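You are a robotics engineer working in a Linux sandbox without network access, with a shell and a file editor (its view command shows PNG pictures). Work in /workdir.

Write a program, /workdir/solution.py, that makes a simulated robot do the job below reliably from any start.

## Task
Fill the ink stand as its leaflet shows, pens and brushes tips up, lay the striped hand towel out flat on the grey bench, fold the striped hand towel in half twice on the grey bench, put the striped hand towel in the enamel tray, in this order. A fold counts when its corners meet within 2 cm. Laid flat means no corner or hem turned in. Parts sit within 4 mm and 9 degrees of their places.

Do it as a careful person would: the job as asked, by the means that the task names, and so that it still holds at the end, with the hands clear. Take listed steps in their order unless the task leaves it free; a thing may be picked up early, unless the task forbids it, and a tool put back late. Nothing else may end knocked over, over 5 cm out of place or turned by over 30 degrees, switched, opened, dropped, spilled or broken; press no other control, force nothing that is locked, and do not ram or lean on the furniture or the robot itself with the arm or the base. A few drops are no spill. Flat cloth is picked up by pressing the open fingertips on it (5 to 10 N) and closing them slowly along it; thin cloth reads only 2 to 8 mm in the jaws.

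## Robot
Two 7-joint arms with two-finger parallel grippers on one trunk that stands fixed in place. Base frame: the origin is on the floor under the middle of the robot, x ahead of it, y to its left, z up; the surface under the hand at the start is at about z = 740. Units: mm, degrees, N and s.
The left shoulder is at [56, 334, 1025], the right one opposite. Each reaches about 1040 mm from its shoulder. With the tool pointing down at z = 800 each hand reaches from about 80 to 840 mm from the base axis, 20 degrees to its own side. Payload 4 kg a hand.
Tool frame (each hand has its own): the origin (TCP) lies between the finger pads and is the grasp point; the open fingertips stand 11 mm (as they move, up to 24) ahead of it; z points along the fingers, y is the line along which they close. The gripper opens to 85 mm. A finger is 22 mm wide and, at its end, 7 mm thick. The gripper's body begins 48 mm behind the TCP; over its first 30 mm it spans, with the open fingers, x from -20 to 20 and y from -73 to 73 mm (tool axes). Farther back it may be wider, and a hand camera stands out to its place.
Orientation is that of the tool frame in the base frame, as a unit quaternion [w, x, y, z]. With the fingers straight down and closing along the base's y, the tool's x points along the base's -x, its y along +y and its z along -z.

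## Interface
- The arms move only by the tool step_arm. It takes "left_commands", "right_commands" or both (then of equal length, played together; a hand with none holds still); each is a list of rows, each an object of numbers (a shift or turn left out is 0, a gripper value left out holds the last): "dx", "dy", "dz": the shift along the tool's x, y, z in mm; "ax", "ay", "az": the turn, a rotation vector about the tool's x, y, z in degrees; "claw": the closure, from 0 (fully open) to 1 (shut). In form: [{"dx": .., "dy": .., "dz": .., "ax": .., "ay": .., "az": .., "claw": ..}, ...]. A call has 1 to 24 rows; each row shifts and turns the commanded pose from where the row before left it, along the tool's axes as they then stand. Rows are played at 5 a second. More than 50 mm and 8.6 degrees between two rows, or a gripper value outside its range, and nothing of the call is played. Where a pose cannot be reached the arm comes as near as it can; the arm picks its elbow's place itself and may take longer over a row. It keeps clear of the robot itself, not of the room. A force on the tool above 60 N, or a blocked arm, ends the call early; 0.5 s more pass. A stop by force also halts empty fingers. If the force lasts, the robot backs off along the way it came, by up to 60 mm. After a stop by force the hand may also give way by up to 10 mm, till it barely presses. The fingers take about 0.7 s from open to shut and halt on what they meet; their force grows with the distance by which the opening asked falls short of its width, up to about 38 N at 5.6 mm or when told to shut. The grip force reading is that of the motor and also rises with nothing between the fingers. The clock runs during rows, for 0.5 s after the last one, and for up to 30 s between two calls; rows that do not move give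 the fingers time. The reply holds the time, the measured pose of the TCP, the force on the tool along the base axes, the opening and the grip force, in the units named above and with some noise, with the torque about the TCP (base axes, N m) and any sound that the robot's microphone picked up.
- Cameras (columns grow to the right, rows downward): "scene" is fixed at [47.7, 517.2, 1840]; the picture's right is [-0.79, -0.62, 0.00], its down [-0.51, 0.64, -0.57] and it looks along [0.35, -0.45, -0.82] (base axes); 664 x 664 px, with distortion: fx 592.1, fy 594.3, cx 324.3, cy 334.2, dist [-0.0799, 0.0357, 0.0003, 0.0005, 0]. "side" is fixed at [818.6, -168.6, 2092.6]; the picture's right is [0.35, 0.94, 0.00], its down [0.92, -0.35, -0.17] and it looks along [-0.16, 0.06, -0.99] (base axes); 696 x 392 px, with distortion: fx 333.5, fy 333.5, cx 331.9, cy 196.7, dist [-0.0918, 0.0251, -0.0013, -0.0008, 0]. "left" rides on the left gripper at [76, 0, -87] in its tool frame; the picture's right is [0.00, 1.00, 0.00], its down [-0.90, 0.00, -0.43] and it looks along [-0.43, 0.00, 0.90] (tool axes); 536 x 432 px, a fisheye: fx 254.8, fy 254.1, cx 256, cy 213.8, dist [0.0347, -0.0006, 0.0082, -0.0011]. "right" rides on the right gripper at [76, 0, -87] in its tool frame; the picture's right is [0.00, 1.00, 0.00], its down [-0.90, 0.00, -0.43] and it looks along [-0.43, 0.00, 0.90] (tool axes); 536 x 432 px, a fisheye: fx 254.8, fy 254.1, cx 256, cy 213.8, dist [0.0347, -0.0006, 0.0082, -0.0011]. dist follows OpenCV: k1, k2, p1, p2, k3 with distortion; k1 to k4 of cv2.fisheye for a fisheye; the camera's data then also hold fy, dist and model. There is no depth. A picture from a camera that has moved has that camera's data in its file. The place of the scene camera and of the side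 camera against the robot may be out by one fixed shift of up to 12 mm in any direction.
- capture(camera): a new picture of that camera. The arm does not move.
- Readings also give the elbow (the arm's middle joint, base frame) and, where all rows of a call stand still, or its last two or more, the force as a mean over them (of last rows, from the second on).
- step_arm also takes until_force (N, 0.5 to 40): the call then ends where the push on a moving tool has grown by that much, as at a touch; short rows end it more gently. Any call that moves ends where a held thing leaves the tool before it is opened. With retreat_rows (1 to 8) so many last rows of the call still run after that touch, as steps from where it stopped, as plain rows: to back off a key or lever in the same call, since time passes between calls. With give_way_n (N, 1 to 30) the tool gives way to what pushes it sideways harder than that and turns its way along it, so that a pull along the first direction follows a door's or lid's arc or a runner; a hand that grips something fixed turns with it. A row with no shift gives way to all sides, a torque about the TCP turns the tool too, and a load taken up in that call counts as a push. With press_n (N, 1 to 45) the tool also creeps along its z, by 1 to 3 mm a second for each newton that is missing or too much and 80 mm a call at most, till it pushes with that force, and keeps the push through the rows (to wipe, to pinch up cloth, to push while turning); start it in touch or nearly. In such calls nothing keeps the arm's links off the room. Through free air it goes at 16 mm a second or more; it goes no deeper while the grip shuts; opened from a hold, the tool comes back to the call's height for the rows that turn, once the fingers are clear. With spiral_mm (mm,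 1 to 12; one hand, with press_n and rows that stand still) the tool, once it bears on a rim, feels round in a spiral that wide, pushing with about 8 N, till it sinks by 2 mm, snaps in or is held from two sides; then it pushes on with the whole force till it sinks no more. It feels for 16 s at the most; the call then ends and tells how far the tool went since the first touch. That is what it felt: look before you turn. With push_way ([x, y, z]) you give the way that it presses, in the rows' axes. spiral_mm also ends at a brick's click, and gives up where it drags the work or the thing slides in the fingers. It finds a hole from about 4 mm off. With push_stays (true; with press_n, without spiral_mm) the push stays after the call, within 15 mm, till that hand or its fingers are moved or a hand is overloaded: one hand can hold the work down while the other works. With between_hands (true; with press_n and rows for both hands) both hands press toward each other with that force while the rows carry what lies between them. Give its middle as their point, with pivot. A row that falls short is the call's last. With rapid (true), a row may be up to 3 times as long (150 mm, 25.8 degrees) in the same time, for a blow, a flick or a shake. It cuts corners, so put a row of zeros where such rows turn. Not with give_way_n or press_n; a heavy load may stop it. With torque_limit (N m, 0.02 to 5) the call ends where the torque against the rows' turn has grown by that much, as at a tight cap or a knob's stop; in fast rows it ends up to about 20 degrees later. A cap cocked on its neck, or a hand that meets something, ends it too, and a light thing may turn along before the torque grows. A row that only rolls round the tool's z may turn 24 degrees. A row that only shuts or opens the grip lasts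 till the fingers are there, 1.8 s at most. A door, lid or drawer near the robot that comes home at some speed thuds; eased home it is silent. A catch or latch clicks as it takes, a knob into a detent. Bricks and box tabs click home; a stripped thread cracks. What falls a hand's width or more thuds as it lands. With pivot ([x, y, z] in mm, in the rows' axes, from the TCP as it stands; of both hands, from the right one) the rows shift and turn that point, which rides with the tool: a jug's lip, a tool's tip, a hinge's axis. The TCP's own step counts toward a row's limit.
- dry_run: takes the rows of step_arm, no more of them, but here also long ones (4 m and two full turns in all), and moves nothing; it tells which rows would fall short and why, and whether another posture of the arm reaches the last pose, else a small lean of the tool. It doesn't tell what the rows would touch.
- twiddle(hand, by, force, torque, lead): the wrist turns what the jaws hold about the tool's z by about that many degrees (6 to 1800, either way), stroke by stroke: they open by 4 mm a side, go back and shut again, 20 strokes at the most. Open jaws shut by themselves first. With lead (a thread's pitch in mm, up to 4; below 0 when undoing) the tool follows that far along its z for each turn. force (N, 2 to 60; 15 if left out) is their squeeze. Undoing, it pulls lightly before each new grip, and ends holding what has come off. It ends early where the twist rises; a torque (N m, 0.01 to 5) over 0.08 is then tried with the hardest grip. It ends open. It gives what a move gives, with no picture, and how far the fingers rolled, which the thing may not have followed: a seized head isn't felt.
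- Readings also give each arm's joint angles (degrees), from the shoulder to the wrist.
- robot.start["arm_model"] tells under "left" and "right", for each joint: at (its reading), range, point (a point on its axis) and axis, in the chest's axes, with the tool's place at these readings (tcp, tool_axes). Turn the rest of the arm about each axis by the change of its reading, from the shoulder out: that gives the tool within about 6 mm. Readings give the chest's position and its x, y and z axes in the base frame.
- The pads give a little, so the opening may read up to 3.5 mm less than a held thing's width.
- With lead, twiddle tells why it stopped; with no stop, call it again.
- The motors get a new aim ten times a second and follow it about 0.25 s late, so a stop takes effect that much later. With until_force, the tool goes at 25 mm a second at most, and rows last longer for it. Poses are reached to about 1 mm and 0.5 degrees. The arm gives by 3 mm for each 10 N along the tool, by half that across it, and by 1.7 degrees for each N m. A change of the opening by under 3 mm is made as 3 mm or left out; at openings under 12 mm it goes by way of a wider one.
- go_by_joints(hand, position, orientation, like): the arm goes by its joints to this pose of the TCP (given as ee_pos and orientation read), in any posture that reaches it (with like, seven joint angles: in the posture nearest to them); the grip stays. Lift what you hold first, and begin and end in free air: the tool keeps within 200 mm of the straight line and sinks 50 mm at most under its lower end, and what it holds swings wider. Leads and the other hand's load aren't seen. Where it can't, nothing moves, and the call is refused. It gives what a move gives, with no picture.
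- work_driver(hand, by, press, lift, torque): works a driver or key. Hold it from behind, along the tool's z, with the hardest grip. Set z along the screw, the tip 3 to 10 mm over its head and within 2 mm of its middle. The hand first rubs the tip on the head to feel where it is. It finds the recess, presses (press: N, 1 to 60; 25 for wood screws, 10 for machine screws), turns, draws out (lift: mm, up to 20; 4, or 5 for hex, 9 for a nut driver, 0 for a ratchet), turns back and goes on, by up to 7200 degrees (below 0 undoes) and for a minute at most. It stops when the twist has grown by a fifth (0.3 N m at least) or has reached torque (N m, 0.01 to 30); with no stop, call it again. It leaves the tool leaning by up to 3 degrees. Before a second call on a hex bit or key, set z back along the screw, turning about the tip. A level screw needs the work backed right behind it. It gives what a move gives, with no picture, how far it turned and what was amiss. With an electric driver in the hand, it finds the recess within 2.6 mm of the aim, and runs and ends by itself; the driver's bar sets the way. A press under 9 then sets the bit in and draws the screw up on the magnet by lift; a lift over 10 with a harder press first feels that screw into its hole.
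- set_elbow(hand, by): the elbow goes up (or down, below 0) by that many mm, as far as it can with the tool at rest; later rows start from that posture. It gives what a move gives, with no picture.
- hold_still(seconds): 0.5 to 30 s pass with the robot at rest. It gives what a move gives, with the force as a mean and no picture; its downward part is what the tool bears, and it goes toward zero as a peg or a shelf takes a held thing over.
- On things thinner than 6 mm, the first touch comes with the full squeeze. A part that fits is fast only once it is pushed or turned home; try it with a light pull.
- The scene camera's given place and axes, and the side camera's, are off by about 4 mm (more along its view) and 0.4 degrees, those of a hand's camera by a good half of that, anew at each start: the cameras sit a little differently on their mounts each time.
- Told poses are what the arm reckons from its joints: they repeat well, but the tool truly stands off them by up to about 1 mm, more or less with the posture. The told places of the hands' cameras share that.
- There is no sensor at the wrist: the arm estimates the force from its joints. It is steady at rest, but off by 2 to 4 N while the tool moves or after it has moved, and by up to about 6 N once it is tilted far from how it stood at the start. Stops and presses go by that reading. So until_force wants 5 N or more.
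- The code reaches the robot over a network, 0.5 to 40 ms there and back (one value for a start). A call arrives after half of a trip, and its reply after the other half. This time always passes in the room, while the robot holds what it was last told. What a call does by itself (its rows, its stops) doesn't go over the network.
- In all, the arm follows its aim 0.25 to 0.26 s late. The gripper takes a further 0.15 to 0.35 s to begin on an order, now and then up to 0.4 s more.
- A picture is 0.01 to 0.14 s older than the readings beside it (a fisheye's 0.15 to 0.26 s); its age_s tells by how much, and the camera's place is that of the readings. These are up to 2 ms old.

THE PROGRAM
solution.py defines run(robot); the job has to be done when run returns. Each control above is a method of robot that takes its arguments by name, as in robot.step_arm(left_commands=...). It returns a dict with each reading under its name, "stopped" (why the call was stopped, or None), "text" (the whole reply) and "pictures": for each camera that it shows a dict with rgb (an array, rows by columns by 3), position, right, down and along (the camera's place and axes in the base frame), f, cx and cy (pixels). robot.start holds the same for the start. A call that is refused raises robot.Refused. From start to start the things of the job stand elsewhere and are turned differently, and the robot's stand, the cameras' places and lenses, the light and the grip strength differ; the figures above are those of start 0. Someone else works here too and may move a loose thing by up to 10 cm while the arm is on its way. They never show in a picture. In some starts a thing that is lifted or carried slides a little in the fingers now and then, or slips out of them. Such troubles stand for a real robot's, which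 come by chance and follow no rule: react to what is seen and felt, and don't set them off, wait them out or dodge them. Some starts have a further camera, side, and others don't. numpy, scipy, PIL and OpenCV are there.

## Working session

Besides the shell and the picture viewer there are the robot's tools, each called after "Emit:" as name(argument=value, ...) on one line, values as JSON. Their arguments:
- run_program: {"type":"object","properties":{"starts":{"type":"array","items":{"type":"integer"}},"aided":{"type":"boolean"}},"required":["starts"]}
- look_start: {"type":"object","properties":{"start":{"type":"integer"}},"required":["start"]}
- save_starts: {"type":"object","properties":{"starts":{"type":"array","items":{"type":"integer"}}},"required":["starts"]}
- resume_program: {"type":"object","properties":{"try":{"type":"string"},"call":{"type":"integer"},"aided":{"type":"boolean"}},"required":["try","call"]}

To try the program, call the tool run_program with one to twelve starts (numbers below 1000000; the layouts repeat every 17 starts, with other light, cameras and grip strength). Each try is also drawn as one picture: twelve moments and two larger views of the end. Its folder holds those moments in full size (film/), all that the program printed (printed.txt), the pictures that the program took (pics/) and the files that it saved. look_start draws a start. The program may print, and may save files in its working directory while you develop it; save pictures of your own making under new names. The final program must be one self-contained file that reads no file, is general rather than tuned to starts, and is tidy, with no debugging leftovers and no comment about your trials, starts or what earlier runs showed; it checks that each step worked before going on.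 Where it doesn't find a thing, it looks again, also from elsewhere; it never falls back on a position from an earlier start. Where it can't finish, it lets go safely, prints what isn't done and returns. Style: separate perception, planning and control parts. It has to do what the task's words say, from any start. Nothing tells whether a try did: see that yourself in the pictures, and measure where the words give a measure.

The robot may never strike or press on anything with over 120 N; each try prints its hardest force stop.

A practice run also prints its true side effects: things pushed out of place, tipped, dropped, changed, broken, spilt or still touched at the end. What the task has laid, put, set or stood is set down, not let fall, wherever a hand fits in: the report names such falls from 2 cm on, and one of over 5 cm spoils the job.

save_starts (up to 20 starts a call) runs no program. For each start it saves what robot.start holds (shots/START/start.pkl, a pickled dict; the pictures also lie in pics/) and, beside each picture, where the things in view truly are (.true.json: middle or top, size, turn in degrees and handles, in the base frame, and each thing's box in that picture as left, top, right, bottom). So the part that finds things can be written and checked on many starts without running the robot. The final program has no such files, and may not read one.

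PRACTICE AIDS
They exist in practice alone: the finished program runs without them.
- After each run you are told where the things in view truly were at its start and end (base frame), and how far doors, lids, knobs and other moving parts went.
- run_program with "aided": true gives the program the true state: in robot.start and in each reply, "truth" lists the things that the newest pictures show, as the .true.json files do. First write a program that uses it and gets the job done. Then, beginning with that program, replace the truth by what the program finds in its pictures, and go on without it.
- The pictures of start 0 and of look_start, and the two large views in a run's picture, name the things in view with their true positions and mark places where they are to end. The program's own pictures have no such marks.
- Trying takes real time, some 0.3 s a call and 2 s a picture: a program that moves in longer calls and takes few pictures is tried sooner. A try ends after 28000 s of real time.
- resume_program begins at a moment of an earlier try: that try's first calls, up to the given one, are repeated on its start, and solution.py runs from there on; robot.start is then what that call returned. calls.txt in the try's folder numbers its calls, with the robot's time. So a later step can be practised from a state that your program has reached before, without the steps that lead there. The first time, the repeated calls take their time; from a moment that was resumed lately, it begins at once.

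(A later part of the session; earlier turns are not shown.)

```bash
cd /workdir && cat src/b2_things.py src/b3_scene.py
```

```text
# --------------------------------------------------------------------------------------
# Perception: the things on the bench
# --------------------------------------------------------------------------------------

STAND_SIZE = np.array([92.0, 224.0])
STAND_TOP = BENCH_Z + 26.0
SEAT_Z = BENCH_Z + 6.0
BOARD_TOP = BENCH_Z + 9.0
TRAY_SIZE = np.array([240.0, 190.0])
TRAY_TOP = BENCH_Z + 25.0
TRAY_FLOOR = BENCH_Z + 4.0
PEN_SHAFT = 106.0

# Each colour as a test on brightness, red/green and blue/green, relative to the bench.
COLOURS = {
    "bench": lambda light, red, blue: (abs(light) < 0.25) & (abs(red) < 0.045) & (abs(blue) < 0.05),
    "black": lambda light, red, blue: (light < -0.42) & (abs(red - 0.03) < 0.13) & (abs(blue) < 0.13),
    "red": lambda light, red, blue: (red > 0.52) & (blue > -0.3) & (blue < 0.25),
    "blue": lambda light, red, blue: (blue > 0.33) & (red < 0.1) & (blue + red > 0.17),
    "green": lambda light, red, blue: (red < -0.22) & (blue < -0.25),
    "orange": lambda light, red, blue: (red > 0.4) & (blue < -0.5),
    "purple": lambda light, red, blue: (red > 0.2) & (blue > 0.28),
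    "yellow": lambda light, red, blue: (red > 0.0) & (red < 0.32) & (blue < -0.7),
    "white": lambda light, red, blue: (light > 0.14) & (abs(red - 0.05) < 0.075) & (abs(blue + 0.01) < 0.075),
    "brown": lambda light, red, blue: (light < -0.1) & (red > 0.15) & (red < 0.52) & (blue > -0.4) & (blue < 0.0),
    "wood": lambda light, red, blue: (light > -0.1) & (red > 0.11) & (red < 0.3) & (blue > -0.5) & (blue < -0.18),
    "stripe": lambda light, red, blue: (blue - red > 0.16) & (blue > 0.04) & (red < -0.04) & (blue + red < 0.17),
    "cream": lambda light, red, blue: (light > -0.55) & (red > 0.045) & (red < 0.19) & (blue < -0.045) & (blue > -0.21),
}


def coloured(picture, colour):
    """The mask of a colour in a View or a Plan."""
    return COLOURS[colour](*np.moveaxis(picture.tones, -1, 0)) & (picture.valid if isinstance(picture, View) else picture.seen)


def ring_points(radius, z, count=16):
    return np.array([at(way(angle) * radius, z) for angle in np.arange(count) * 360.0 / count])


@dataclass(frozen=True, eq=False)
class Shape:
    """A kind of part. Its frame has the origin in the middle of its foot and z along its axis."""
    width: float
    height: float
    pieces: tuple


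def barrel(radius, low, high):
    return np.vstack([ring_points(radius, low), ring_points(radius, high)])


BOTTLE = Shape(32.0, 55.0, (box_points((-16, -16, 0), (16, 16, 39)), barrel(11.0, 39.0, 55.0)))
POT = Shape(38.0, 52.0, (barrel(19.0, 0.0, 52.0),))
PEN = Shape(12.0, 150.0, (barrel(6.0, 0.0, PEN_SHAFT),))


@dataclass(frozen=True, eq=False)
class Part:
    """`shade` weighs the tones so that the part stands out; `seat` is in the stand's frame (x to its back)."""
    name: str
    shape: Shape
    colour: str
    shade: tuple
    seat: tuple


# What the leaflet shows, in the order of its steps.
PARTS = (
    Part("black ink bottle", BOTTLE, "black", (-1.0, 0.0, 0.0), (-18.0, 84.0)),
    Part("red ink bottle", BOTTLE, "red", (-0.6, 0.7, 0.0), (-18.0, 30.0)),
    Part("blue ink bottle", BOTTLE, "blue", (-0.7, -0.2, 0.8), (-18.0, -24.0)),
    Part("rinsing pot", POT, "white", (1.2, 0.0, 0.8), (-18.0, -80.0)),
    Part("green dip pen", PEN, "green", (-0.2, -0.9, -0.3), (30.0, 84.0)),
    Part("orange dip pen", PEN, "orange", (0.0, 0.8, -0.5), (30.0, 30.0)),
    Part("purple ink brush", PEN, "purple", (0.0, 0.3, 0.8), (30.0, -24.0)),
    Part("yellow ink brush", PEN, "yellow", (0.0, 0.0, -0.8), (30.0, -80.0)),
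)


def level_frame(xy, z, yaw):
    return Pose(at(xy, z), turn_z(yaw))


def footprint(frame, size):
    return frame.place(np.array([[1, 1, 0], [-1, 1, 0], [-1, -1, 0], [1, -1, 0]]) * at(np.asarray(size) / 2, 0))[:, :2]


def tilt_of(pose):
    return float(np.degrees(np.arccos(np.clip(pose.axes[2, 2], -1.0, 1.0))))


def lying_frame(foot, z, top_heading):
    """The frame of a part on its side, its y level."""
    axis = at(way(top_heading), 0.0)
    return Pose(at(foot, z), np.array([-UP, np.cross(UP, axis), axis]).T)


def find_leaflet(plan):
    """Frame at the middle of the leaflet's foot (x to its back), and the mask that it hides."""
    pieces = blobs(closed(coloured(plan, "white"), 8 / plan.cell), 4000 / plan.cell ** 2)
    far = [piece for piece in pieces if plan.xy[piece][:, 0].min() > 560]
    if not far:
        return None, np.zeros(plan.seen.shape, bool)
    mask = hull_of(far[0])
    points = plan.xy[mask]
    hull = cv2.convexHull(points.astype(np.float32))[:, 0]
    edges = np.roll(hull, -1, 0) - hull
    near_side = ((hull + edges / 2)[:, 0] < points[:, 0].mean() + 30.0) & (np.abs(edges[:, 0]) < np.abs(edges[:, 1]))
    yaw = wrap(heading(edges[np.argmax(np.linalg.norm(edges, axis=1) * near_side)]) + 90.0, 180.0)
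    depth, along = points @ way(yaw), points @ way(yaw + 90.0)
    foot = along[depth < depth.min() + 25.0]
    return level_frame(way(yaw) * depth.min() + way(yaw + 90.0) * (foot.min() + foot.max()) / 2, BENCH_Z, yaw), grown(mask, 10 / plan.cell)


def find_stand(plan, hidden=None):
    """The stand's top, roughly, from its brown outline."""
    brown = coloured(plan, "brown") if hidden is None else coloured(plan, "brown") & ~hidden
    for piece in blobs(closed(opened(brown, 3 / plan.cell), 8 / plan.cell), 5000 / plan.cell ** 2):
        middle, angle, length, width = plan.rectangle(piece)
        if 195 < length < 265 and 60 < width < 135 and abs(wrap(angle - 90.0, 180.0)) < 50:
            return level_frame(middle, STAND_TOP, wrap(angle - 90.0, 180.0))
    return None


def stand_edges():
    """Points on the edges of the stand's top, their normals away from the hollow, and which are its outline."""
    points, normals, outline = [], [], []

    def rectangle(middle, size, counts, is_outline):
        for axis in (0, 1):
            for sign in (1.0, -1.0):
                for share in np.linspace(-0.4, 0.4, counts[axis]):
                    normal, along = np.eye(2)[axis] * sign, np.eye(2)[1 - axis]
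                    points.append(middle + (normal / 2 + along * share) * size)
                    normals.append(normal)
                    outline.append(is_outline)

    rectangle(np.zeros(2), STAND_SIZE, (20, 10), True)
    for part in PARTS:
        if part.shape is BOTTLE:
            rectangle(np.array(part.seat), np.array([33.0, 33.0]), (5, 5), False)
            continue
        radius, count = (19.3, 20) if part.shape is POT else (6.5, 12)
        for normal in ring_points(1.0, 0.0, count)[:, :2]:
            points.append(part.seat + normal * radius)
            normals.append(normal)
            outline.append(False)
    return np.c_[points, np.zeros(len(points))], np.c_[normals, np.zeros(len(points))], np.array(outline)


def rising_edges(view, camera, image, points, normals, reach):
    """For each point the pixel where `image` rises most steeply along its normal, and by how much per mm."""
    offsets = np.arange(-reach, reach + 0.01, 0.25)
    pixels = view.project(points[:, None] + offsets[None, :, None] * normals[:, None], camera)
    slopes = 4.0 * ndimage.gaussian_filter1d(view.sample(image, pixels), 3.0, axis=1, order=1, mode="nearest")
    best, index = slopes.argmax(1), np.arange(len(points))
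    clear = (best > 0) & (best < len(offsets) - 1) & view.sees(pixels).all(1)
    return pixels[index, best], slopes[index, best] * clear


def fit_stand(views, stand, calibrate=False):
    """Fit the stand's edges in the views; returns its frame, the mount error and the share of edges that agree."""
    points, normals, outline = stand_edges()
    greys = [view.rgb.astype(np.float32).mean(-1) for view in views]
    browns = [coloured(view, "brown").astype(np.float32) for view in views]
    benches = [(np.abs(view.tones[..., 1]) < 0.06).astype(np.float32) * (view.tones[..., 0] < 0.12) for view in views]
    values = np.r_[stand.point[:2], stand.yaw, np.zeros(6 if calibrate else 0)]

    def placed(values):
        frame = level_frame(values, STAND_TOP, values[2])
        cameras = [view.corrected(values[3:]) if calibrate else view.camera for view in views]
        return frame.place(points), normals @ frame.axes.T, cameras

    def misses(values):
        world, _, cameras = placed(values)
        parts = [((view.project(world[use], camera) - found) * across).sum(1)
                 for view, camera, (use, found, across) in zip(views, cameras, matches)]
        return np.concatenate(parts + ([values[3:] / [4, 4, 6, 0.5, 0.5, 0.5]] if calibrate else []))

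    for reach in (9.0, 5.0, 3.0, 2.0):
        world, outward, cameras = placed(values)
        matches = []
        for view, camera, grey, brown, bench in zip(views, cameras, greys, browns, benches):
            found, rise = rising_edges(view, camera, grey, world, outward, reach)
            step = (view.project(world + outward, camera) - view.project(world - outward, camera)) / 2
            beyond, before = found + 4.0 * step, found - 4.0 * step
            clean = np.where(outline, view.sample(brown, before) * view.sample(bench, beyond), view.sample(brown, beyond)) > 0.5
            faces_away = ((camera.point - world) * outward).sum(1) < np.where(outline, 0.0, 7.0)
            use = clean & faces_away & (rise > 1.5)
            matches.append((use, found[use], step[use] / (step[use] ** 2).sum(1)[:, None]))
        if sum(use.sum() for use, _, _ in matches) < 30:
            return stand, np.zeros(6), 0.0
        values = least_squares(misses, values, loss="cauchy", f_scale=reach / 6).x
    agreeing = (np.abs(misses(values)) < 0.8).sum() / (len(points) * len(views))
    return level_frame(values, STAND_TOP, values[2]), values[3:], float(agreeing)


def find_board(plan):
    for piece in blobs(closed(opened(coloured(plan, "wood"), 5 / plan.cell), 25 / plan.cell), 25000 / plan.cell ** 2):
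        middle, angle, length, width = plan.rectangle(piece)
        return level_frame(middle, BOARD_TOP, angle), np.array([length, width])
    return None, None


def find_tray(plan, hidden=None):
    """The tray's rim, from its broad white floor."""
    white = coloured(plan, "white") if hidden is None else coloured(plan, "white") & ~hidden
    white = closed(white, 10 / plan.cell) & ~grown(coloured(plan, "stripe"), 6 / plan.cell)
    for piece in blobs(opened(white, 28 / plan.cell), 22000 / plan.cell ** 2):
        middle, angle, length, width = plan.rectangle(piece)
        if 205 < length < 275 and 160 < width < 225:
            return level_frame(middle, TRAY_TOP, angle)
    return None


def find_towel(plan, hidden):
    """The mask of the towel: the cream and blue patch that has the most stripes."""
    stripes = coloured(plan, "stripe") & ~hidden
    cloth = (coloured(plan, "cream") | stripes | coloured(plan, "white")) & ~hidden
    pieces = blobs(opened(closed(cloth, 4 / plan.cell), 4 / plan.cell), 3000 / plan.cell ** 2)
    best = max(pieces, key=lambda piece: (piece & stripes).sum(), default=None)
    if best is None or plan.area(best & stripes) < 200:
        return None
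    return ndimage.binary_fill_holes(best)


def whiteness(tones):
    return tones[..., 0] - np.maximum(0.0, tones[..., 1] - 0.1) - np.maximum(0.0, -tones[..., 2] - 0.07)


def rim_contrast(plan):
    """For each cell, how much a pot's rim around it is whiter than what lies inside and outside it."""
    white = whiteness(plan.tones)
    cells = np.stack(np.indices(white.shape)[::-1], -1).astype(np.float32)
    sectors = []
    for angle in range(0, 360, 30):
        inner, rim, outer = (View.sample(white, cells + way(angle) * radius / plan.cell) for radius in (12.0, 17.3, 23.0))
        sectors.append(np.minimum(rim - inner, 0.3) + np.minimum(rim - outer, 0.3) - 0.5 * np.maximum(0.0, 0.1 - rim))
    return np.sort(sectors, 0)[1:7].mean(0) * plan.seen


def part_spots(part, views, low, high, hidden):
    """Places where a part may be, the likeliest first; `hidden(plan)` masks what is known to be something else."""
    plan = Plan(views, low, high, BENCH_Z + {BOTTLE: 35.0, POT: 54.0, PEN: 20.0}[part.shape], 2.0)
    free = plan.seen & ~hidden(plan)
    if part.shape is POT:
        score = rim_contrast(plan) * free
        peaks = (score > 0.12) & (score == ndimage.maximum_filter(score, 15))
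        return [plan.xy[peaks][index] for index in np.argsort(-score[peaks])]
    spots = []
    mask = closed(opened(coloured(plan, part.colour) & free, 1), 2)
    for piece in blobs(mask, 250 / plan.cell ** 2):
        middle, _, length, width = plan.rectangle(piece)
        if part.shape is PEN and 50 < length < 190 and width < 28:
            spots.append((abs(length - PEN_SHAFT), middle))
        elif part.shape is BOTTLE and length < 85 and width > 20:
            spots.append((abs(np.log(plan.area(piece) / 1300.0)), middle))
    return [middle for _, middle in sorted(spots, key=lambda spot: spot[0])]


def outline_of(shape, pose, view):
    """Pixels along the outline of a part in a picture, and the outward normals there."""
    hulls = [cv2.convexHull(view.project(pose.place(piece)).astype(np.float32))[:, 0] for piece in shape.pieces]
    edges = [np.roll(hull, -1, 0) - hull for hull in hulls]
    lengths = [np.linalg.norm(edge, axis=1) + 1e-6 for edge in edges]
    outward = [edge[:, ::-1] * [1.0, -1.0] / length[:, None] for edge, length in zip(edges, lengths)]
    pixels, normals = [], []
    for index, (hull, edge, length) in enumerate(zip(hulls, edges, lengths)):
        ends = np.cumsum(length)
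        along = np.arange(0.5, ends[-1], 1.5)
        which = np.searchsorted(ends, along)
        points = hull[which] + edge[which] * (1.0 - (ends[which] - along) / length[which])[:, None]
        bare = np.ones(len(points), bool)
        for other in set(range(len(hulls))) - {index}:
            bare &= ((points[:, None] - hulls[other]) * outward[other]).sum(-1).max(1) > 0.0
        pixels.append(points[bare])
        normals.append(outward[index][which][bare])
    return np.vstack(pixels), np.vstack(normals)


def outline_contrast(view, shade, pixels, normals):
    """How much more the inside of an outline looks like the part than the outside, from -1 to 1."""
    step = view.sample(shade, pixels - 1.5 * normals) - view.sample(shade, pixels + 1.5 * normals)
    seen = view.sees(pixels)
    return (np.tanh(step / 0.45) * seen).sum(-1) / np.maximum(seen.sum(-1), 0.7 * seen.shape[-1])


def slide_outline(shape, start, view, shade, reach):
    """The best contrast over level shifts of a part, and the frame that gives it."""
    pixels, normals = outline_of(shape, start, view)
    steps = np.arange(-reach, reach + 0.1, 1.5)
    shifts = np.stack(np.meshgrid(steps, steps, [0.0]), -1).reshape(-1, 3)
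    middle = start.place(UP * shape.height / 2)
    moved = view.project(middle + shifts) - view.project(middle)
    contrast = outline_contrast(view, shade, pixels[None, ::2] + moved[:, None], normals[None, ::2])
    return float(contrast.max()), start.shifted(shifts[contrast.argmax()])


def settle_outline(shape, start, views, shades, level):
    """Shift and turn a part till its outlines have the most contrast; with `level` it only turns about the vertical."""
    middle = start.place(UP * shape.height * 0.45)

    def posed(values):
        swing = turn(np.array([0.0, 0.0, values[3]] if level else [values[4], values[5], values[3]]) * 120.0 / shape.height)
        shift = values[:3] * [1.0, 1.0, 2.0 * (len(views) > 1)]
        return Pose(middle + shift + swing @ (start.point - middle), swing @ start.axes)

    def cost(values):
        pose = posed(values)
        contrasts = [outline_contrast(view, shade, *outline_of(shape, pose, view)) for view, shade in zip(views, shades)]
        return 0.001 * values[2] ** 2 - np.mean(contrasts)

    count = 4 if level else 6
    simplex = np.vstack([np.zeros(count), np.diag([1.5, 1.5, 2.0, 1.5, 4.0, 4.0][:count])])
    fit = minimize(cost, simplex[0], method="Nelder-Mead", options={"initial_simplex": simplex, "xatol": 0.1, "fatol": 0.002})
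    return float(-fit.fun), posed(fit.x)


def pen_tip_first(view, pose):
    """Turn a pen's frame end for end if the ferrule and nib show beyond its foot."""
    def contrast(start, sign):
        line = pose.place(np.outer(start + sign * np.arange(4.0, 34.0, 2.0), UP))
        beside = unit(np.cross(pose.axes[:, 2], UP)) * 8.0
        pixels = [view.project(line + beside * side) for side in (0, 1, -1)]
        middle, left, right = (view.sample(view.tones, row) for row in pixels)
        seen = view.sees(np.stack(pixels)).all(0)
        change = np.minimum(np.linalg.norm(middle - left, axis=1), np.linalg.norm(middle - right, axis=1))
        return change[seen].mean() if seen.sum() > 4 else 0.12

    if contrast(0.0, -1.0) > contrast(PEN_SHAFT, 1.0):
        return Pose(pose.place(UP * PEN_SHAFT), pose.axes * [1.0, -1.0, -1.0])
    return pose


def fit_pot(views, spot, feet=(BENCH_Z, SEAT_Z, BOARD_TOP, STAND_TOP)):
    """An upright pot, from its rim."""
    def best_at(top, near, reach, cell):
        plans = [Plan.around([view], near, reach + 25.0, top, cell) for view in views]
        score = np.mean([rim_contrast(plan) for plan in plans], 0) * plans[0].near(near, reach)
        score = cv2.GaussianBlur(score.astype(np.float32), (0, 0), 0.8 / cell)
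        return float(score.max()), plans[0].xy.reshape(-1, 2)[score.argmax()], top

    _, middle, top = max((best_at(foot + POT.height, spot, 25.0, 1.0) for foot in feet), key=lambda found: found[0])
    score, middle, top = best_at(top, middle, 4.0, 0.4)
    return level_frame(middle, top - POT.height, 0.0) if score > 0.15 else None


def fit_part(part, views, spot):
    """The frame of a part near `spot`, standing, lying or leaning; None unless the views agree with it."""
    shape = part.shape
    if shape is POT:
        standing = fit_pot(views, spot)
        if standing is not None:
            return standing
    shades = [view.tones @ np.float32(part.shade) for view in views]
    if shape is PEN:
        plan = Plan.around(views[:1], spot, 90.0, BENCH_Z + 20.0, 1.0)
        pieces = blobs(opened(coloured(plan, part.colour), 2), 400)
        if not pieces:
            return None
        middle, angle, _, _ = plan.rectangle(pieces[0])
        starts = [lying_frame(middle - way(angle) * PEN_SHAFT / 2, BENCH_Z + z, angle) for z in (6.0, 24.0)]
    else:
        starts = [lying_frame(spot - way(angle) * 22.0, BENCH_Z + shape.width / 2 + 2.0, angle) for angle in range(0, 360, 10)]
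        if shape is BOTTLE:
            starts += [level_frame(spot, BENCH_Z + z, angle) for angle in range(0, 90, 6) for z in (0.0, 9.0)]
    rough = sorted((slide_outline(shape, start, views[0], shades[0], 21.0) for start in starts), key=lambda fit: -fit[0])
    contrast, pose = max((settle_outline(shape, start, views, shades, True) for _, start in rough[:3]), key=lambda fit: fit[0])
    if len(views) > 1 and contrast < 0.6:
        more, leaning = settle_outline(shape, pose, views, shades, False)
        if more > contrast + 0.07 and abs(tilt_of(leaning) - tilt_of(pose)) > 7.0:
            contrast, pose = more, leaning
    fit_part.miss = contrast
    if contrast < 0.3:
        return None
    return pen_tip_first(views[0], pose) if shape is PEN else pose


@dataclass
class Scene:
    """What is known of the bench: from a survey, and from closer looks since."""
    plan: Plan
    bench: np.ndarray
    bare: np.ndarray
    front: float
    leaflet: Pose
    behind: np.ndarray
    stand: Pose
    board: Pose
    board_size: np.ndarray
    tray: Pose
    towel: np.ndarray = None
    spots: dict = field(default_factory=dict)
    seated: set = field(default_factory=set)

    def resample(self, mask, plan):
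        return self.plan.values(mask, plan.xy) > 0.5

    def furniture(self, plan, tray=True):
        """Mask in another plan of all that cannot be the towel on the bench."""
        mask = ~self.resample(self.bench & ~self.behind, plan)
        if self.board is not None:
            mask |= plan.inside(footprint(self.board, self.board_size + 4.0)) & ~coloured(plan, "stripe") & (plan.tones[..., 2] < -0.15)
        if tray and self.tray is not None:
            mask |= plan.inside(footprint(self.tray, TRAY_SIZE + 14.0))
        return mask

    def floor_under(self, xy):
        for frame, size, z in ((self.stand, STAND_SIZE, STAND_TOP), (self.board, self.board_size, BOARD_TOP), (self.tray, TRAY_SIZE, TRAY_FLOOR)):
            if frame is not None and (np.abs(frame.local(at(xy, 0.0))[:2]) < size / 2).all():
                return z
        return BENCH_Z

    def seat_of(self, part, turned=0.0):
        return level_frame(self.stand.place(at(part.seat, 0.0)), SEAT_Z, self.stand.yaw + turned)


SURVEY_LOW, SURVEY_HIGH = (150.0, -860.0), (1000.0, 580.0)


def read_scene(views, seated):
    """Make a Scene from views that cover the bench."""
    plan = Plan(views, SURVEY_LOW, SURVEY_HIGH, BENCH_Z + 20.0, 2.0)
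    ground = Plan(views, SURVEY_LOW, SURVEY_HIGH, BENCH_Z, 2.0)
    top = blobs(opened(closed(coloured(ground, "bench"), 2), 6), 1)[0]
    bench = hull_of(top)
    middle = np.abs(ground.xy[0, :, 1] - np.median(ground.xy[top][:, 1])) < 300.0
    front = float(np.median(ground.xy[top[:, middle].argmax(0), 0, 0]))
    bench &= ground.xy[..., 0] >= front
    leaflet, behind = find_leaflet(plan)
    board, board_size = find_board(plan)
    shaded = (np.abs(plan.tones[..., 1:]) < 0.06).all(-1) & (plan.tones[..., 0] < 0.15) & (plan.tones[..., 0] > -0.4)
    scene = Scene(plan, bench, closed(shaded & plan.seen, 3) & bench, front, leaflet, behind, find_stand(plan, behind),
                  board, board_size, find_tray(plan, behind | ~grown(bench, 20)), seated=seated)
    scene.towel = find_towel(plan, scene.furniture(plan))
    for part in PARTS:
        if part not in seated:
            scene.spots[part] = loose_spots(part, views, scene, SURVEY_LOW, SURVEY_HIGH)
    return scene


def loose_spots(part, views, scene, low, high):
    """Places on the bench where a part may be; those on the stand or the towel come last."""
    spots = part_spots(part, views, low, high, lambda plan: ~scene.resample(shrunk(scene.bench, 5) & ~scene.behind, plan))
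    inner = shrunk(scene.towel, 8) if scene.towel is not None else np.zeros_like(scene.bench)

    def doubt(spot):
        return (scene.floor_under(spot) == STAND_TOP) + float(scene.plan.values(inner, spot))

    return sorted(spots, key=doubt)


def shows_seated(view, scene, part):
    """Whether the part shows where its seat would put it."""
    seat = scene.seat_of(part)
    if part.shape is POT:
        found = fit_pot([view], seat.point[:2], (SEAT_Z,))
        return found is not None and distance(found.point, seat.point) < 5.0
    points = np.outer(np.arange(60.0, 101.0, 4.0), UP) if part.shape is PEN else ring_points(6.0, BOTTLE.height)
    pixels = view.project(seat.place(points))
    light, red, blue = view.sample(view.tones, pixels).T
    if part.colour == "black":
        return bool(np.mean((np.abs(red - 0.03) < 0.1) & (light < 0.0)) > 0.7)
    return bool(view.sample(grown(coloured(view, part.colour), 1).astype(np.float32), pixels).mean() > 0.6)
```

```bash
cd /workdir && cat src/c1_plan.py src/d_hands.py
```

```text
# --------------------------------------------------------------------------------------
# Planning: reach, clearance and grips
# --------------------------------------------------------------------------------------

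UPPER_ARM, FOREARM, HAND_LENGTH = 421.0, 314.0, 309.0


def shoulder(hand):
    return np.array([60.0, 335.0 * SIDE[hand], 1025.0])


def wrist_roll(hand, pose):
    """How far the camera is turned from the way the arm points."""
    pointing = heading(pose.point - pose.axes[:, 2] * HAND_LENGTH - shoulder(hand))
    return abs(facing_and_lean(hand, pose.axes)[0] - pointing)


def reachable(hand, pose, roll=125.0):
    """Whether the arm holds this tool pose with its elbow up and its joints off their ends."""
    span = pose.point - pose.axes[:, 2] * HAND_LENGTH - shoulder(hand)
    length = np.linalg.norm(span)
    if not 262.0 < length < 715.0:
        return False
    bend = np.arccos((length ** 2 + FOREARM ** 2 - UPPER_ARM ** 2) / (2 * length * FOREARM))
    forearm = unit(span) * np.cos(bend) - unit(UP - unit(span) * unit(span)[2]) * np.sin(bend)
    return forearm @ pose.axes[:, 2] > np.cos(np.radians(110.0)) and wrist_roll(hand, pose) < roll


def hand_points(opening):
    """Points on the outside of a hand and its camera, in the tool frame."""
    half, tip = opening / 2, FINGER_REACH - 13.0 * (opening / 85.0) ** 3
    finger = np.vstack([box_points((-11, half, tip - 38), (11, half + 7, tip), 3),
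                        box_points((-15, half, tip - 62), (15, half + 26, tip - 42), 3),
                        box_points((-20, 10, -78), (20, 50 + half * 0.55, -52), 3)])
    body = [ring_points(radius, z, 10) for radius, z in ((39, -85), (40, -110), (44, -140), (46, -180), (46, -230), (50, -300))]
    return np.vstack([finger, finger * [1, -1, 1], *body, CAMERA_MOUNT + box_points((-21, -21, -26), (21, 21, 14), 3)])


class Relief:
    """A height map of all that the hands have to keep clear of."""

    CELL = 4.0

    def __init__(self, scene, without=None, towel=True):
        self.plan = plan = Plan([], (60.0, -1000.0), (1150.0, 760.0), BENCH_Z, self.CELL)
        bench = scene.resample(scene.bench, plan)
        known = np.zeros(bench.shape, bool)
        heights = np.full(bench.shape, BENCH_Z, np.float32)

        def add(mask, top):
            heights[mask] = np.maximum(heights, top)[mask]
            known[grown(mask, 14 / self.CELL)] = True

        if scene.board is not None:
            add(plan.inside(footprint(scene.board, scene.board_size)), BOARD_TOP)
        if scene.tray is not None:
            add(plan.inside(footprint(scene.tray, TRAY_SIZE + 6.0)), TRAY_TOP)
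        if scene.stand is not None:
            add(plan.inside(footprint(scene.stand, STAND_SIZE + 4.0)), STAND_TOP)
            for part in scene.seated - {without}:
                seat = scene.seat_of(part)
                if part.shape is BOTTLE:
                    add(plan.inside(footprint(seat, (32.0, 32.0))), SEAT_Z + 39.0)
                add(plan.near(seat.point, {BOTTLE: 12.0, POT: 19.0, PEN: 10.0}[part.shape]), SEAT_Z + part.shape.height)
        for part, spots in scene.spots.items():
            if part.shape is not PEN and spots and part not in scene.seated:
                add(plan.near(spots[0], 27.0), BENCH_Z if part is without else scene.floor_under(spots[0]) + part.shape.height)
        if scene.towel is not None:
            cloth = scene.resample(scene.towel, plan)
            rise = np.minimum(85.0, 15.0 + 2.0 * self.CELL * ndimage.distance_transform_edt(cloth))
            add(cloth, BENCH_Z + rise * towel)
        if scene.leaflet is not None:
            local = scene.leaflet.local(np.dstack([plan.xy, heights]))
            add((local[..., 0] > -5.0) & (local[..., 0] < 280.0) & (np.abs(local[..., 1]) < 225.0), BENCH_Z + np.minimum(2.05 * (local[..., 0] + 5.0), 275.0))
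        add(opened(shrunk(bench, 3) & scene.resample(scene.plan.seen & ~scene.bare, plan) & ~known, 2), BENCH_Z + 50.0)
        self.wall = float(plan.xy[bench][:, 1].min())
        self.heights = heights
        free = bench & (heights < BENCH_Z + 1.0) & scene.resample(scene.plan.seen, plan)
        self.room = (ndimage.distance_transform_edt(free) * self.CELL).astype(np.float32)

    def clearance(self, pose, points):
        """The least height of these tool points above what lies under them."""
        world = pose.place(points)
        cells = np.clip(np.round((world[:, :2] - self.plan.low) / self.CELL).astype(int), 0, np.array(self.heights.shape) - 1)
        return float((world[:, 2] - self.heights[cells[:, 0], cells[:, 1]]).min())

    def free_places(self, room, cost, count=150):
        """Bare places of the bench with so much room around them, the cheapest first."""
        places, rooms = self.plan.xy[::4, ::4].reshape(-1, 2), self.room[::4, ::4].ravel()
        places, rooms = places[rooms >= room], rooms[rooms >= room]
        return places[np.argsort(cost(places, rooms))][:count]


def camera_above(hand, point, height, facing, tilt=0.0):
    """The tool pose that puts its camera this high over a point, the wrist leaning away from the camera by `tilt`."""
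    axes = tool_axes(facing, -tilt * way(facing))
    return Pose(at(point, BENCH_Z + height) - axes @ CAMERA_MOUNT, axes)


def viewpoint(hand, relief, point, height, facing=None, tilts=(0.0, 15.0, -12.0, 28.0), load=None):
    """A tool pose that is in reach and clear of things, with the camera over a point; None if there is none."""
    points = hand_points(85.0) if load is None else np.vstack([hand_points(20.0), load])
    if facing is None:
        facing = heading(at(point, 0.0) - shoulder(hand))
    for higher in (0.0, 50.0, 100.0, 160.0):
        for turned in (0.0, 40.0, -40.0, 80.0, -80.0, 115.0, -115.0):
            for tilt in tilts:
                pose = camera_above(hand, point, height + higher, facing + turned, tilt)
                if reachable(hand, pose) and relief.clearance(pose, points) > 20.0:
                    return pose
    return None


@dataclass
class Grip:
    """A hand's hold on a part: the tool's frame in the part's frame."""
    hand: str
    part: Part
    tool: Pose
    opening: float

    def tool_for(self, frame):
        return Pose(frame.place(self.tool.point), frame.axes @ self.tool.axes)

    def part_in(self, tool):
        axes = tool.axes @ self.tool.axes.T
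        return Pose(tool.point - axes @ self.tool.point, axes)

    @property
    def load(self):
        return self.tool.local(np.vstack([*self.part.shape.pieces, UP * self.part.shape.height]))


def on_its_side(frame):
    """The same axis as `frame`, rolled so that x points down and y is level."""
    axis = frame.axes[:, 2]
    level = unit(np.cross(UP, axis))
    return Pose(frame.point, np.array([np.cross(level, axis), level, axis]).T)


def standing_grips(hand, part):
    """From above, on the upper part of the body."""
    return [Grip(hand, part, Pose(UP * 47.0, tool_axes(facing)), part.shape.width + 22.0)
            for facing in range(0, 360, 90 if part.shape is BOTTLE else 15)]


def lying_grips(hand, part, frame, floor, slanted):
    """Across a lying part. A slanted grip comes from the side of its top, so that the hand can then stand it up."""
    grips = []
    for angle, flip in ((40.0, 1.0),) if slanted else ((90.0, 1.0), (90.0, -1.0)):
        cos, sin = way(angle)
        along = {(PEN, True): 62.0, (PEN, False): 60.0, (BOTTLE, True): 37.0, (BOTTLE, False): 20.0, (POT, True): 38.0, (POT, False): 26.0}[part.shape, slanted]
        axes = np.array([[-cos * flip, 0.0, -sin * flip], [0.0, flip, 0.0], [sin, 0.0, -cos]]).T
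        lowest = -(frame.axes @ axes @ box_points((-11, 0, 0), (11, 0, FINGER_REACH)).T)[2].min()
        above = max(8.0, floor + 1.5 + lowest - frame.place(UP * (along - 11.0 * slanted))[2])
        grips.append(Grip(hand, part, Pose(np.array([-above, 0.0, along]), axes), part.shape.width + (16.0 if part.shape is PEN else 22.0)))
    return grips


def best_grip(grips, frame, relief, least=-1.0):
    """Of the grips in reach, the one with the most room for the hand and the least roll of the wrist."""
    scored = []
    for grip in grips:
        tool = grip.tool_for(frame)
        if reachable(grip.hand, tool):
            rooms = [relief.clearance(tool, hand_points(grip.opening + more)) for more in (0.0, 14.0)]
            if rooms[0] > least:
                scored.append((min(rooms[0], 5.0) + 0.3 * min(rooms[1], 5.0) - 0.03 * wrist_roll(grip.hand, tool), grip))
    return max(scored, key=lambda entry: entry[0])[1] if scored else None


def resting_place(grip, relief, near, floor_lying, lying, avoid=()):
    """Where the held part can be set down so that the right hand can take it on from there."""
    part, hand = grip.part, grip.hand

    def cost(places, rooms):
        return 0.25 * np.linalg.norm(places - near[:2], axis=1) - np.minimum(rooms, 90.0)

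    for place in relief.free_places(45.0, cost, 400):
        if any(distance(place, spot) < 60.0 for spot in avoid) or not 330.0 < distance(place, shoulder("right")) < 640.0:
            continue
        if lying:
            frames = [lying_frame(place - way(angle) * part.shape.height / 2, floor_lying, angle) for angle in (-90, -60, -120, -30, -150, 0, 180)]
        else:
            frames = [level_frame(place, BENCH_Z, angle) for angle in range(0, 360, 30)]
            frames.sort(key=lambda frame: wrist_roll(hand, grip.tool_for(frame)))
        for frame in frames:
            tool = grip.tool_for(frame)
            if not reachable(hand, tool, 115.0):
                continue
            points = np.vstack([hand_points(grip.opening), grip.load])
            own_low = tool.place(points)[:, 2].min() - BENCH_Z
            if relief.clearance(tool, points) < min(own_low, 10.0) - 0.5:
                continue
            if not lying or best_grip(lying_grips("right", part, frame, BENCH_Z, True), frame, relief) is not None:
                return frame
    return None


def seating_frame(grip, scene, relief, opening):
    """The part's frame in its seat, turned so that the hand has room. A pen's flats go square to the stand."""
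    part = grip.part
    base = facing_and_lean(grip.hand, grip.tool_for(level_frame((0.0, 0.0), 0.0, 0.0)).axes)[0]
    if part.shape is PEN:
        facings = (-60.0, -120.0, -90.0, -75.0, -105.0) if opening > 12.1 else (-90.0, -75.0, -105.0, -60.0)
    else:
        facings = (0.0, 90.0, -90.0)
    frames = [scene.seat_of(part, facing - base) for facing in facings]
    body = hand_points(grip.opening)
    body = body[body[:, 2] < -30.0]
    frames = [frame for frame in frames if reachable(grip.hand, grip.tool_for(frame), 135.0)]
    return max(frames, key=lambda frame: min(8.0, relief.clearance(grip.tool_for(frame), body)), default=None)


def towel_in_the_way(scene):
    """Whether the towel lies on the stand or against a part that is still to be seated."""
    if scene.towel is None:
        return False
    plan, reach = scene.plan, np.zeros_like(scene.towel)
    if scene.stand is None:
        return True
    reach |= plan.inside(footprint(scene.stand, STAND_SIZE + 8.0))
    for part, spots in scene.spots.items():
        if part.shape is not PEN and part not in scene.seated:
            if not spots:
                return True
            reach |= plan.near(spots[0], 40.0)
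    return plan.area(reach & scene.towel) > 60.0


def towel_handles(scene):
    """Points well inside the heap, away from the stand and the parts, to lift it by."""
    plan, cloth = scene.plan, scene.towel.copy()
    if scene.stand is not None:
        cloth &= ~plan.inside(footprint(scene.stand, STAND_SIZE + 50.0))
    for spots in scene.spots.values():
        if spots:
            cloth &= ~plan.near(spots[0], 45.0)
    depth, handles = ndimage.distance_transform_edt(cloth), []
    while depth.max() > 0 and len(handles) < 4:
        handles.append(plan.xy.reshape(-1, 2)[depth.argmax()])
        depth[plan.near(handles[-1], 45.0)] = 0
    return handles


def towel_siding(scene):
    """A bare place for the heap while the stand is filled, and the way in which it has the most room."""
    relief = Relief(scene, towel=False)
    taken = relief.room == 0
    if scene.stand is not None:
        lane = level_frame(scene.stand.place([25.0, -150.0, 0.0]), BENCH_Z, scene.stand.yaw)
        taken |= relief.plan.inside(footprint(lane, (90.0, 110.0)))
    room = ndimage.distance_transform_edt(~taken) * relief.CELL
    places = relief.plan.xy
    span = np.linalg.norm(places - shoulder("right")[:2], axis=-1)
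    score = np.where((span > 290.0) & (span < 640.0), np.minimum(room, 130.0) - 0.04 * span, -1000.0)
    place = places.reshape(-1, 2)[score.argmax()]
    angle = max(range(0, 180, 15), key=lambda angle: relief.plan.values(room, place + np.outer([-60.0, 60.0], way(angle))).min())
    return place, way(angle)


# --------------------------------------------------------------------------------------
# Control: the arms
# --------------------------------------------------------------------------------------

class Hands:
    """Plays paths of tool poses on the arms and keeps track of the commanded poses."""

    ROWS_PER_CALL = 24

    def __init__(self, robot):
        self.robot = robot
        self.reading = robot.start
        self.aim = {hand: self.pose(hand) for hand in HANDS}

    def pose(self, hand):
        w, x, y, z = self.reading[hand + "_orientation"]
        return Pose(np.array(self.reading[hand + "_ee_pos"], float), Rotation.from_quat([x, y, z, w]).as_matrix())

    def opening(self, hand):
        return float(self.reading[hand + "_gripper_width"])

    def force(self, hand):
        return np.array(self.reading[hand + "_wrist_force"], float)

    def picture(self, camera):
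        return self.robot.capture(camera=camera)["pictures"][camera]

    def rest(self, seconds=0.5):
        self.reading = {**self.reading, **self.robot.hold_still(seconds=seconds)}

    def forget_press(self, hands):
        """After a press the commanded pose is not known; in free air it is the measured one."""
        for hand in hands:
            self.aim[hand] = Pose(self.pose(hand).point, self.aim[hand].axes)

    def line(self, hand, start, end, rows):
        first, last = facing_and_lean(hand, start.axes), facing_and_lean(hand, end.axes)
        poses = []
        for share in np.arange(1, rows + 1) / rows:
            angles = first + (last - first) * share
            poses.append(Pose(start.point + (end.point - start.point) * share, tool_axes(angles[0], angles[1:])))
        return poses

    def rows_needed(self, hand, start, end, step):
        change = facing_and_lean(hand, end.axes) - facing_and_lean(hand, start.axes)
        swing = np.hypot(abs(change[0]) + 0.5 * np.linalg.norm(change[1:]), np.linalg.norm(change[1:]))
        return int(max(1, np.ceil(np.linalg.norm(end.point - start.point) / step), np.ceil(swing / 8.0)))

    def play(self, paths, openings=None, **options):
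        """Play one pose per row for each hand in `paths`; return why it stopped, or None."""
        length = len(next(iter(paths.values())))
        for first in range(0, length, self.ROWS_PER_CALL):
            commands = {}
            for hand, path in paths.items():
                rows = []
                for index in range(first, min(length, first + self.ROWS_PER_CALL)):
                    last, pose = self.aim[hand], path[index]
                    swing = Rotation.from_matrix(last.axes.T @ pose.axes).as_rotvec(degrees=True)
                    row = dict(zip(("dx", "dy", "dz", "ax", "ay", "az"), map(float, [*last.local(pose.point), *swing])))
                    if openings is not None:
                        row["claw"] = float(np.clip(1.0 - openings[index] / 85.0, 0.0, 1.0))
                    rows.append(row)
                    self.aim[hand] = pose
                commands[hand + "_commands"] = rows
            self.reading = self.robot.step_arm(**commands, **options)
            stopped = self.reading["stopped"]
            for hand in paths:
                if stopped:
                    self.aim[hand] = self.pose(hand)
                elif "press_n" in options:
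                    self.aim[hand] = Pose(self.pose(hand).point, self.aim[hand].axes)
            if stopped:
                return stopped
        return None

    def follow(self, routes, step=45.0, opening=None, **options):
        """Go through waypoints in straight lines; the hands pass theirs at the same time."""
        paths = {hand: [] for hand in routes}
        last = dict(self.aim)
        for waypoints in zip(*routes.values()):
            goals = dict(zip(routes, waypoints))
            rows = max(self.rows_needed(hand, last[hand], goals[hand], step) for hand in routes)
            for hand in routes:
                paths[hand] += self.line(hand, last[hand], goals[hand], rows)
            last.update(goals)
        length = len(next(iter(paths.values())))
        return self.play(paths, None if opening is None else [opening] * length, **options)

    def move(self, hand, *waypoints, **options):
        return self.follow({hand: waypoints}, **options)

    def stay(self, hands, rows, opening=None, **options):
        paths = {hand: [self.aim[hand]] * rows for hand in hands}
        return self.play(paths, None if opening is None else [opening] * rows, **options)
```

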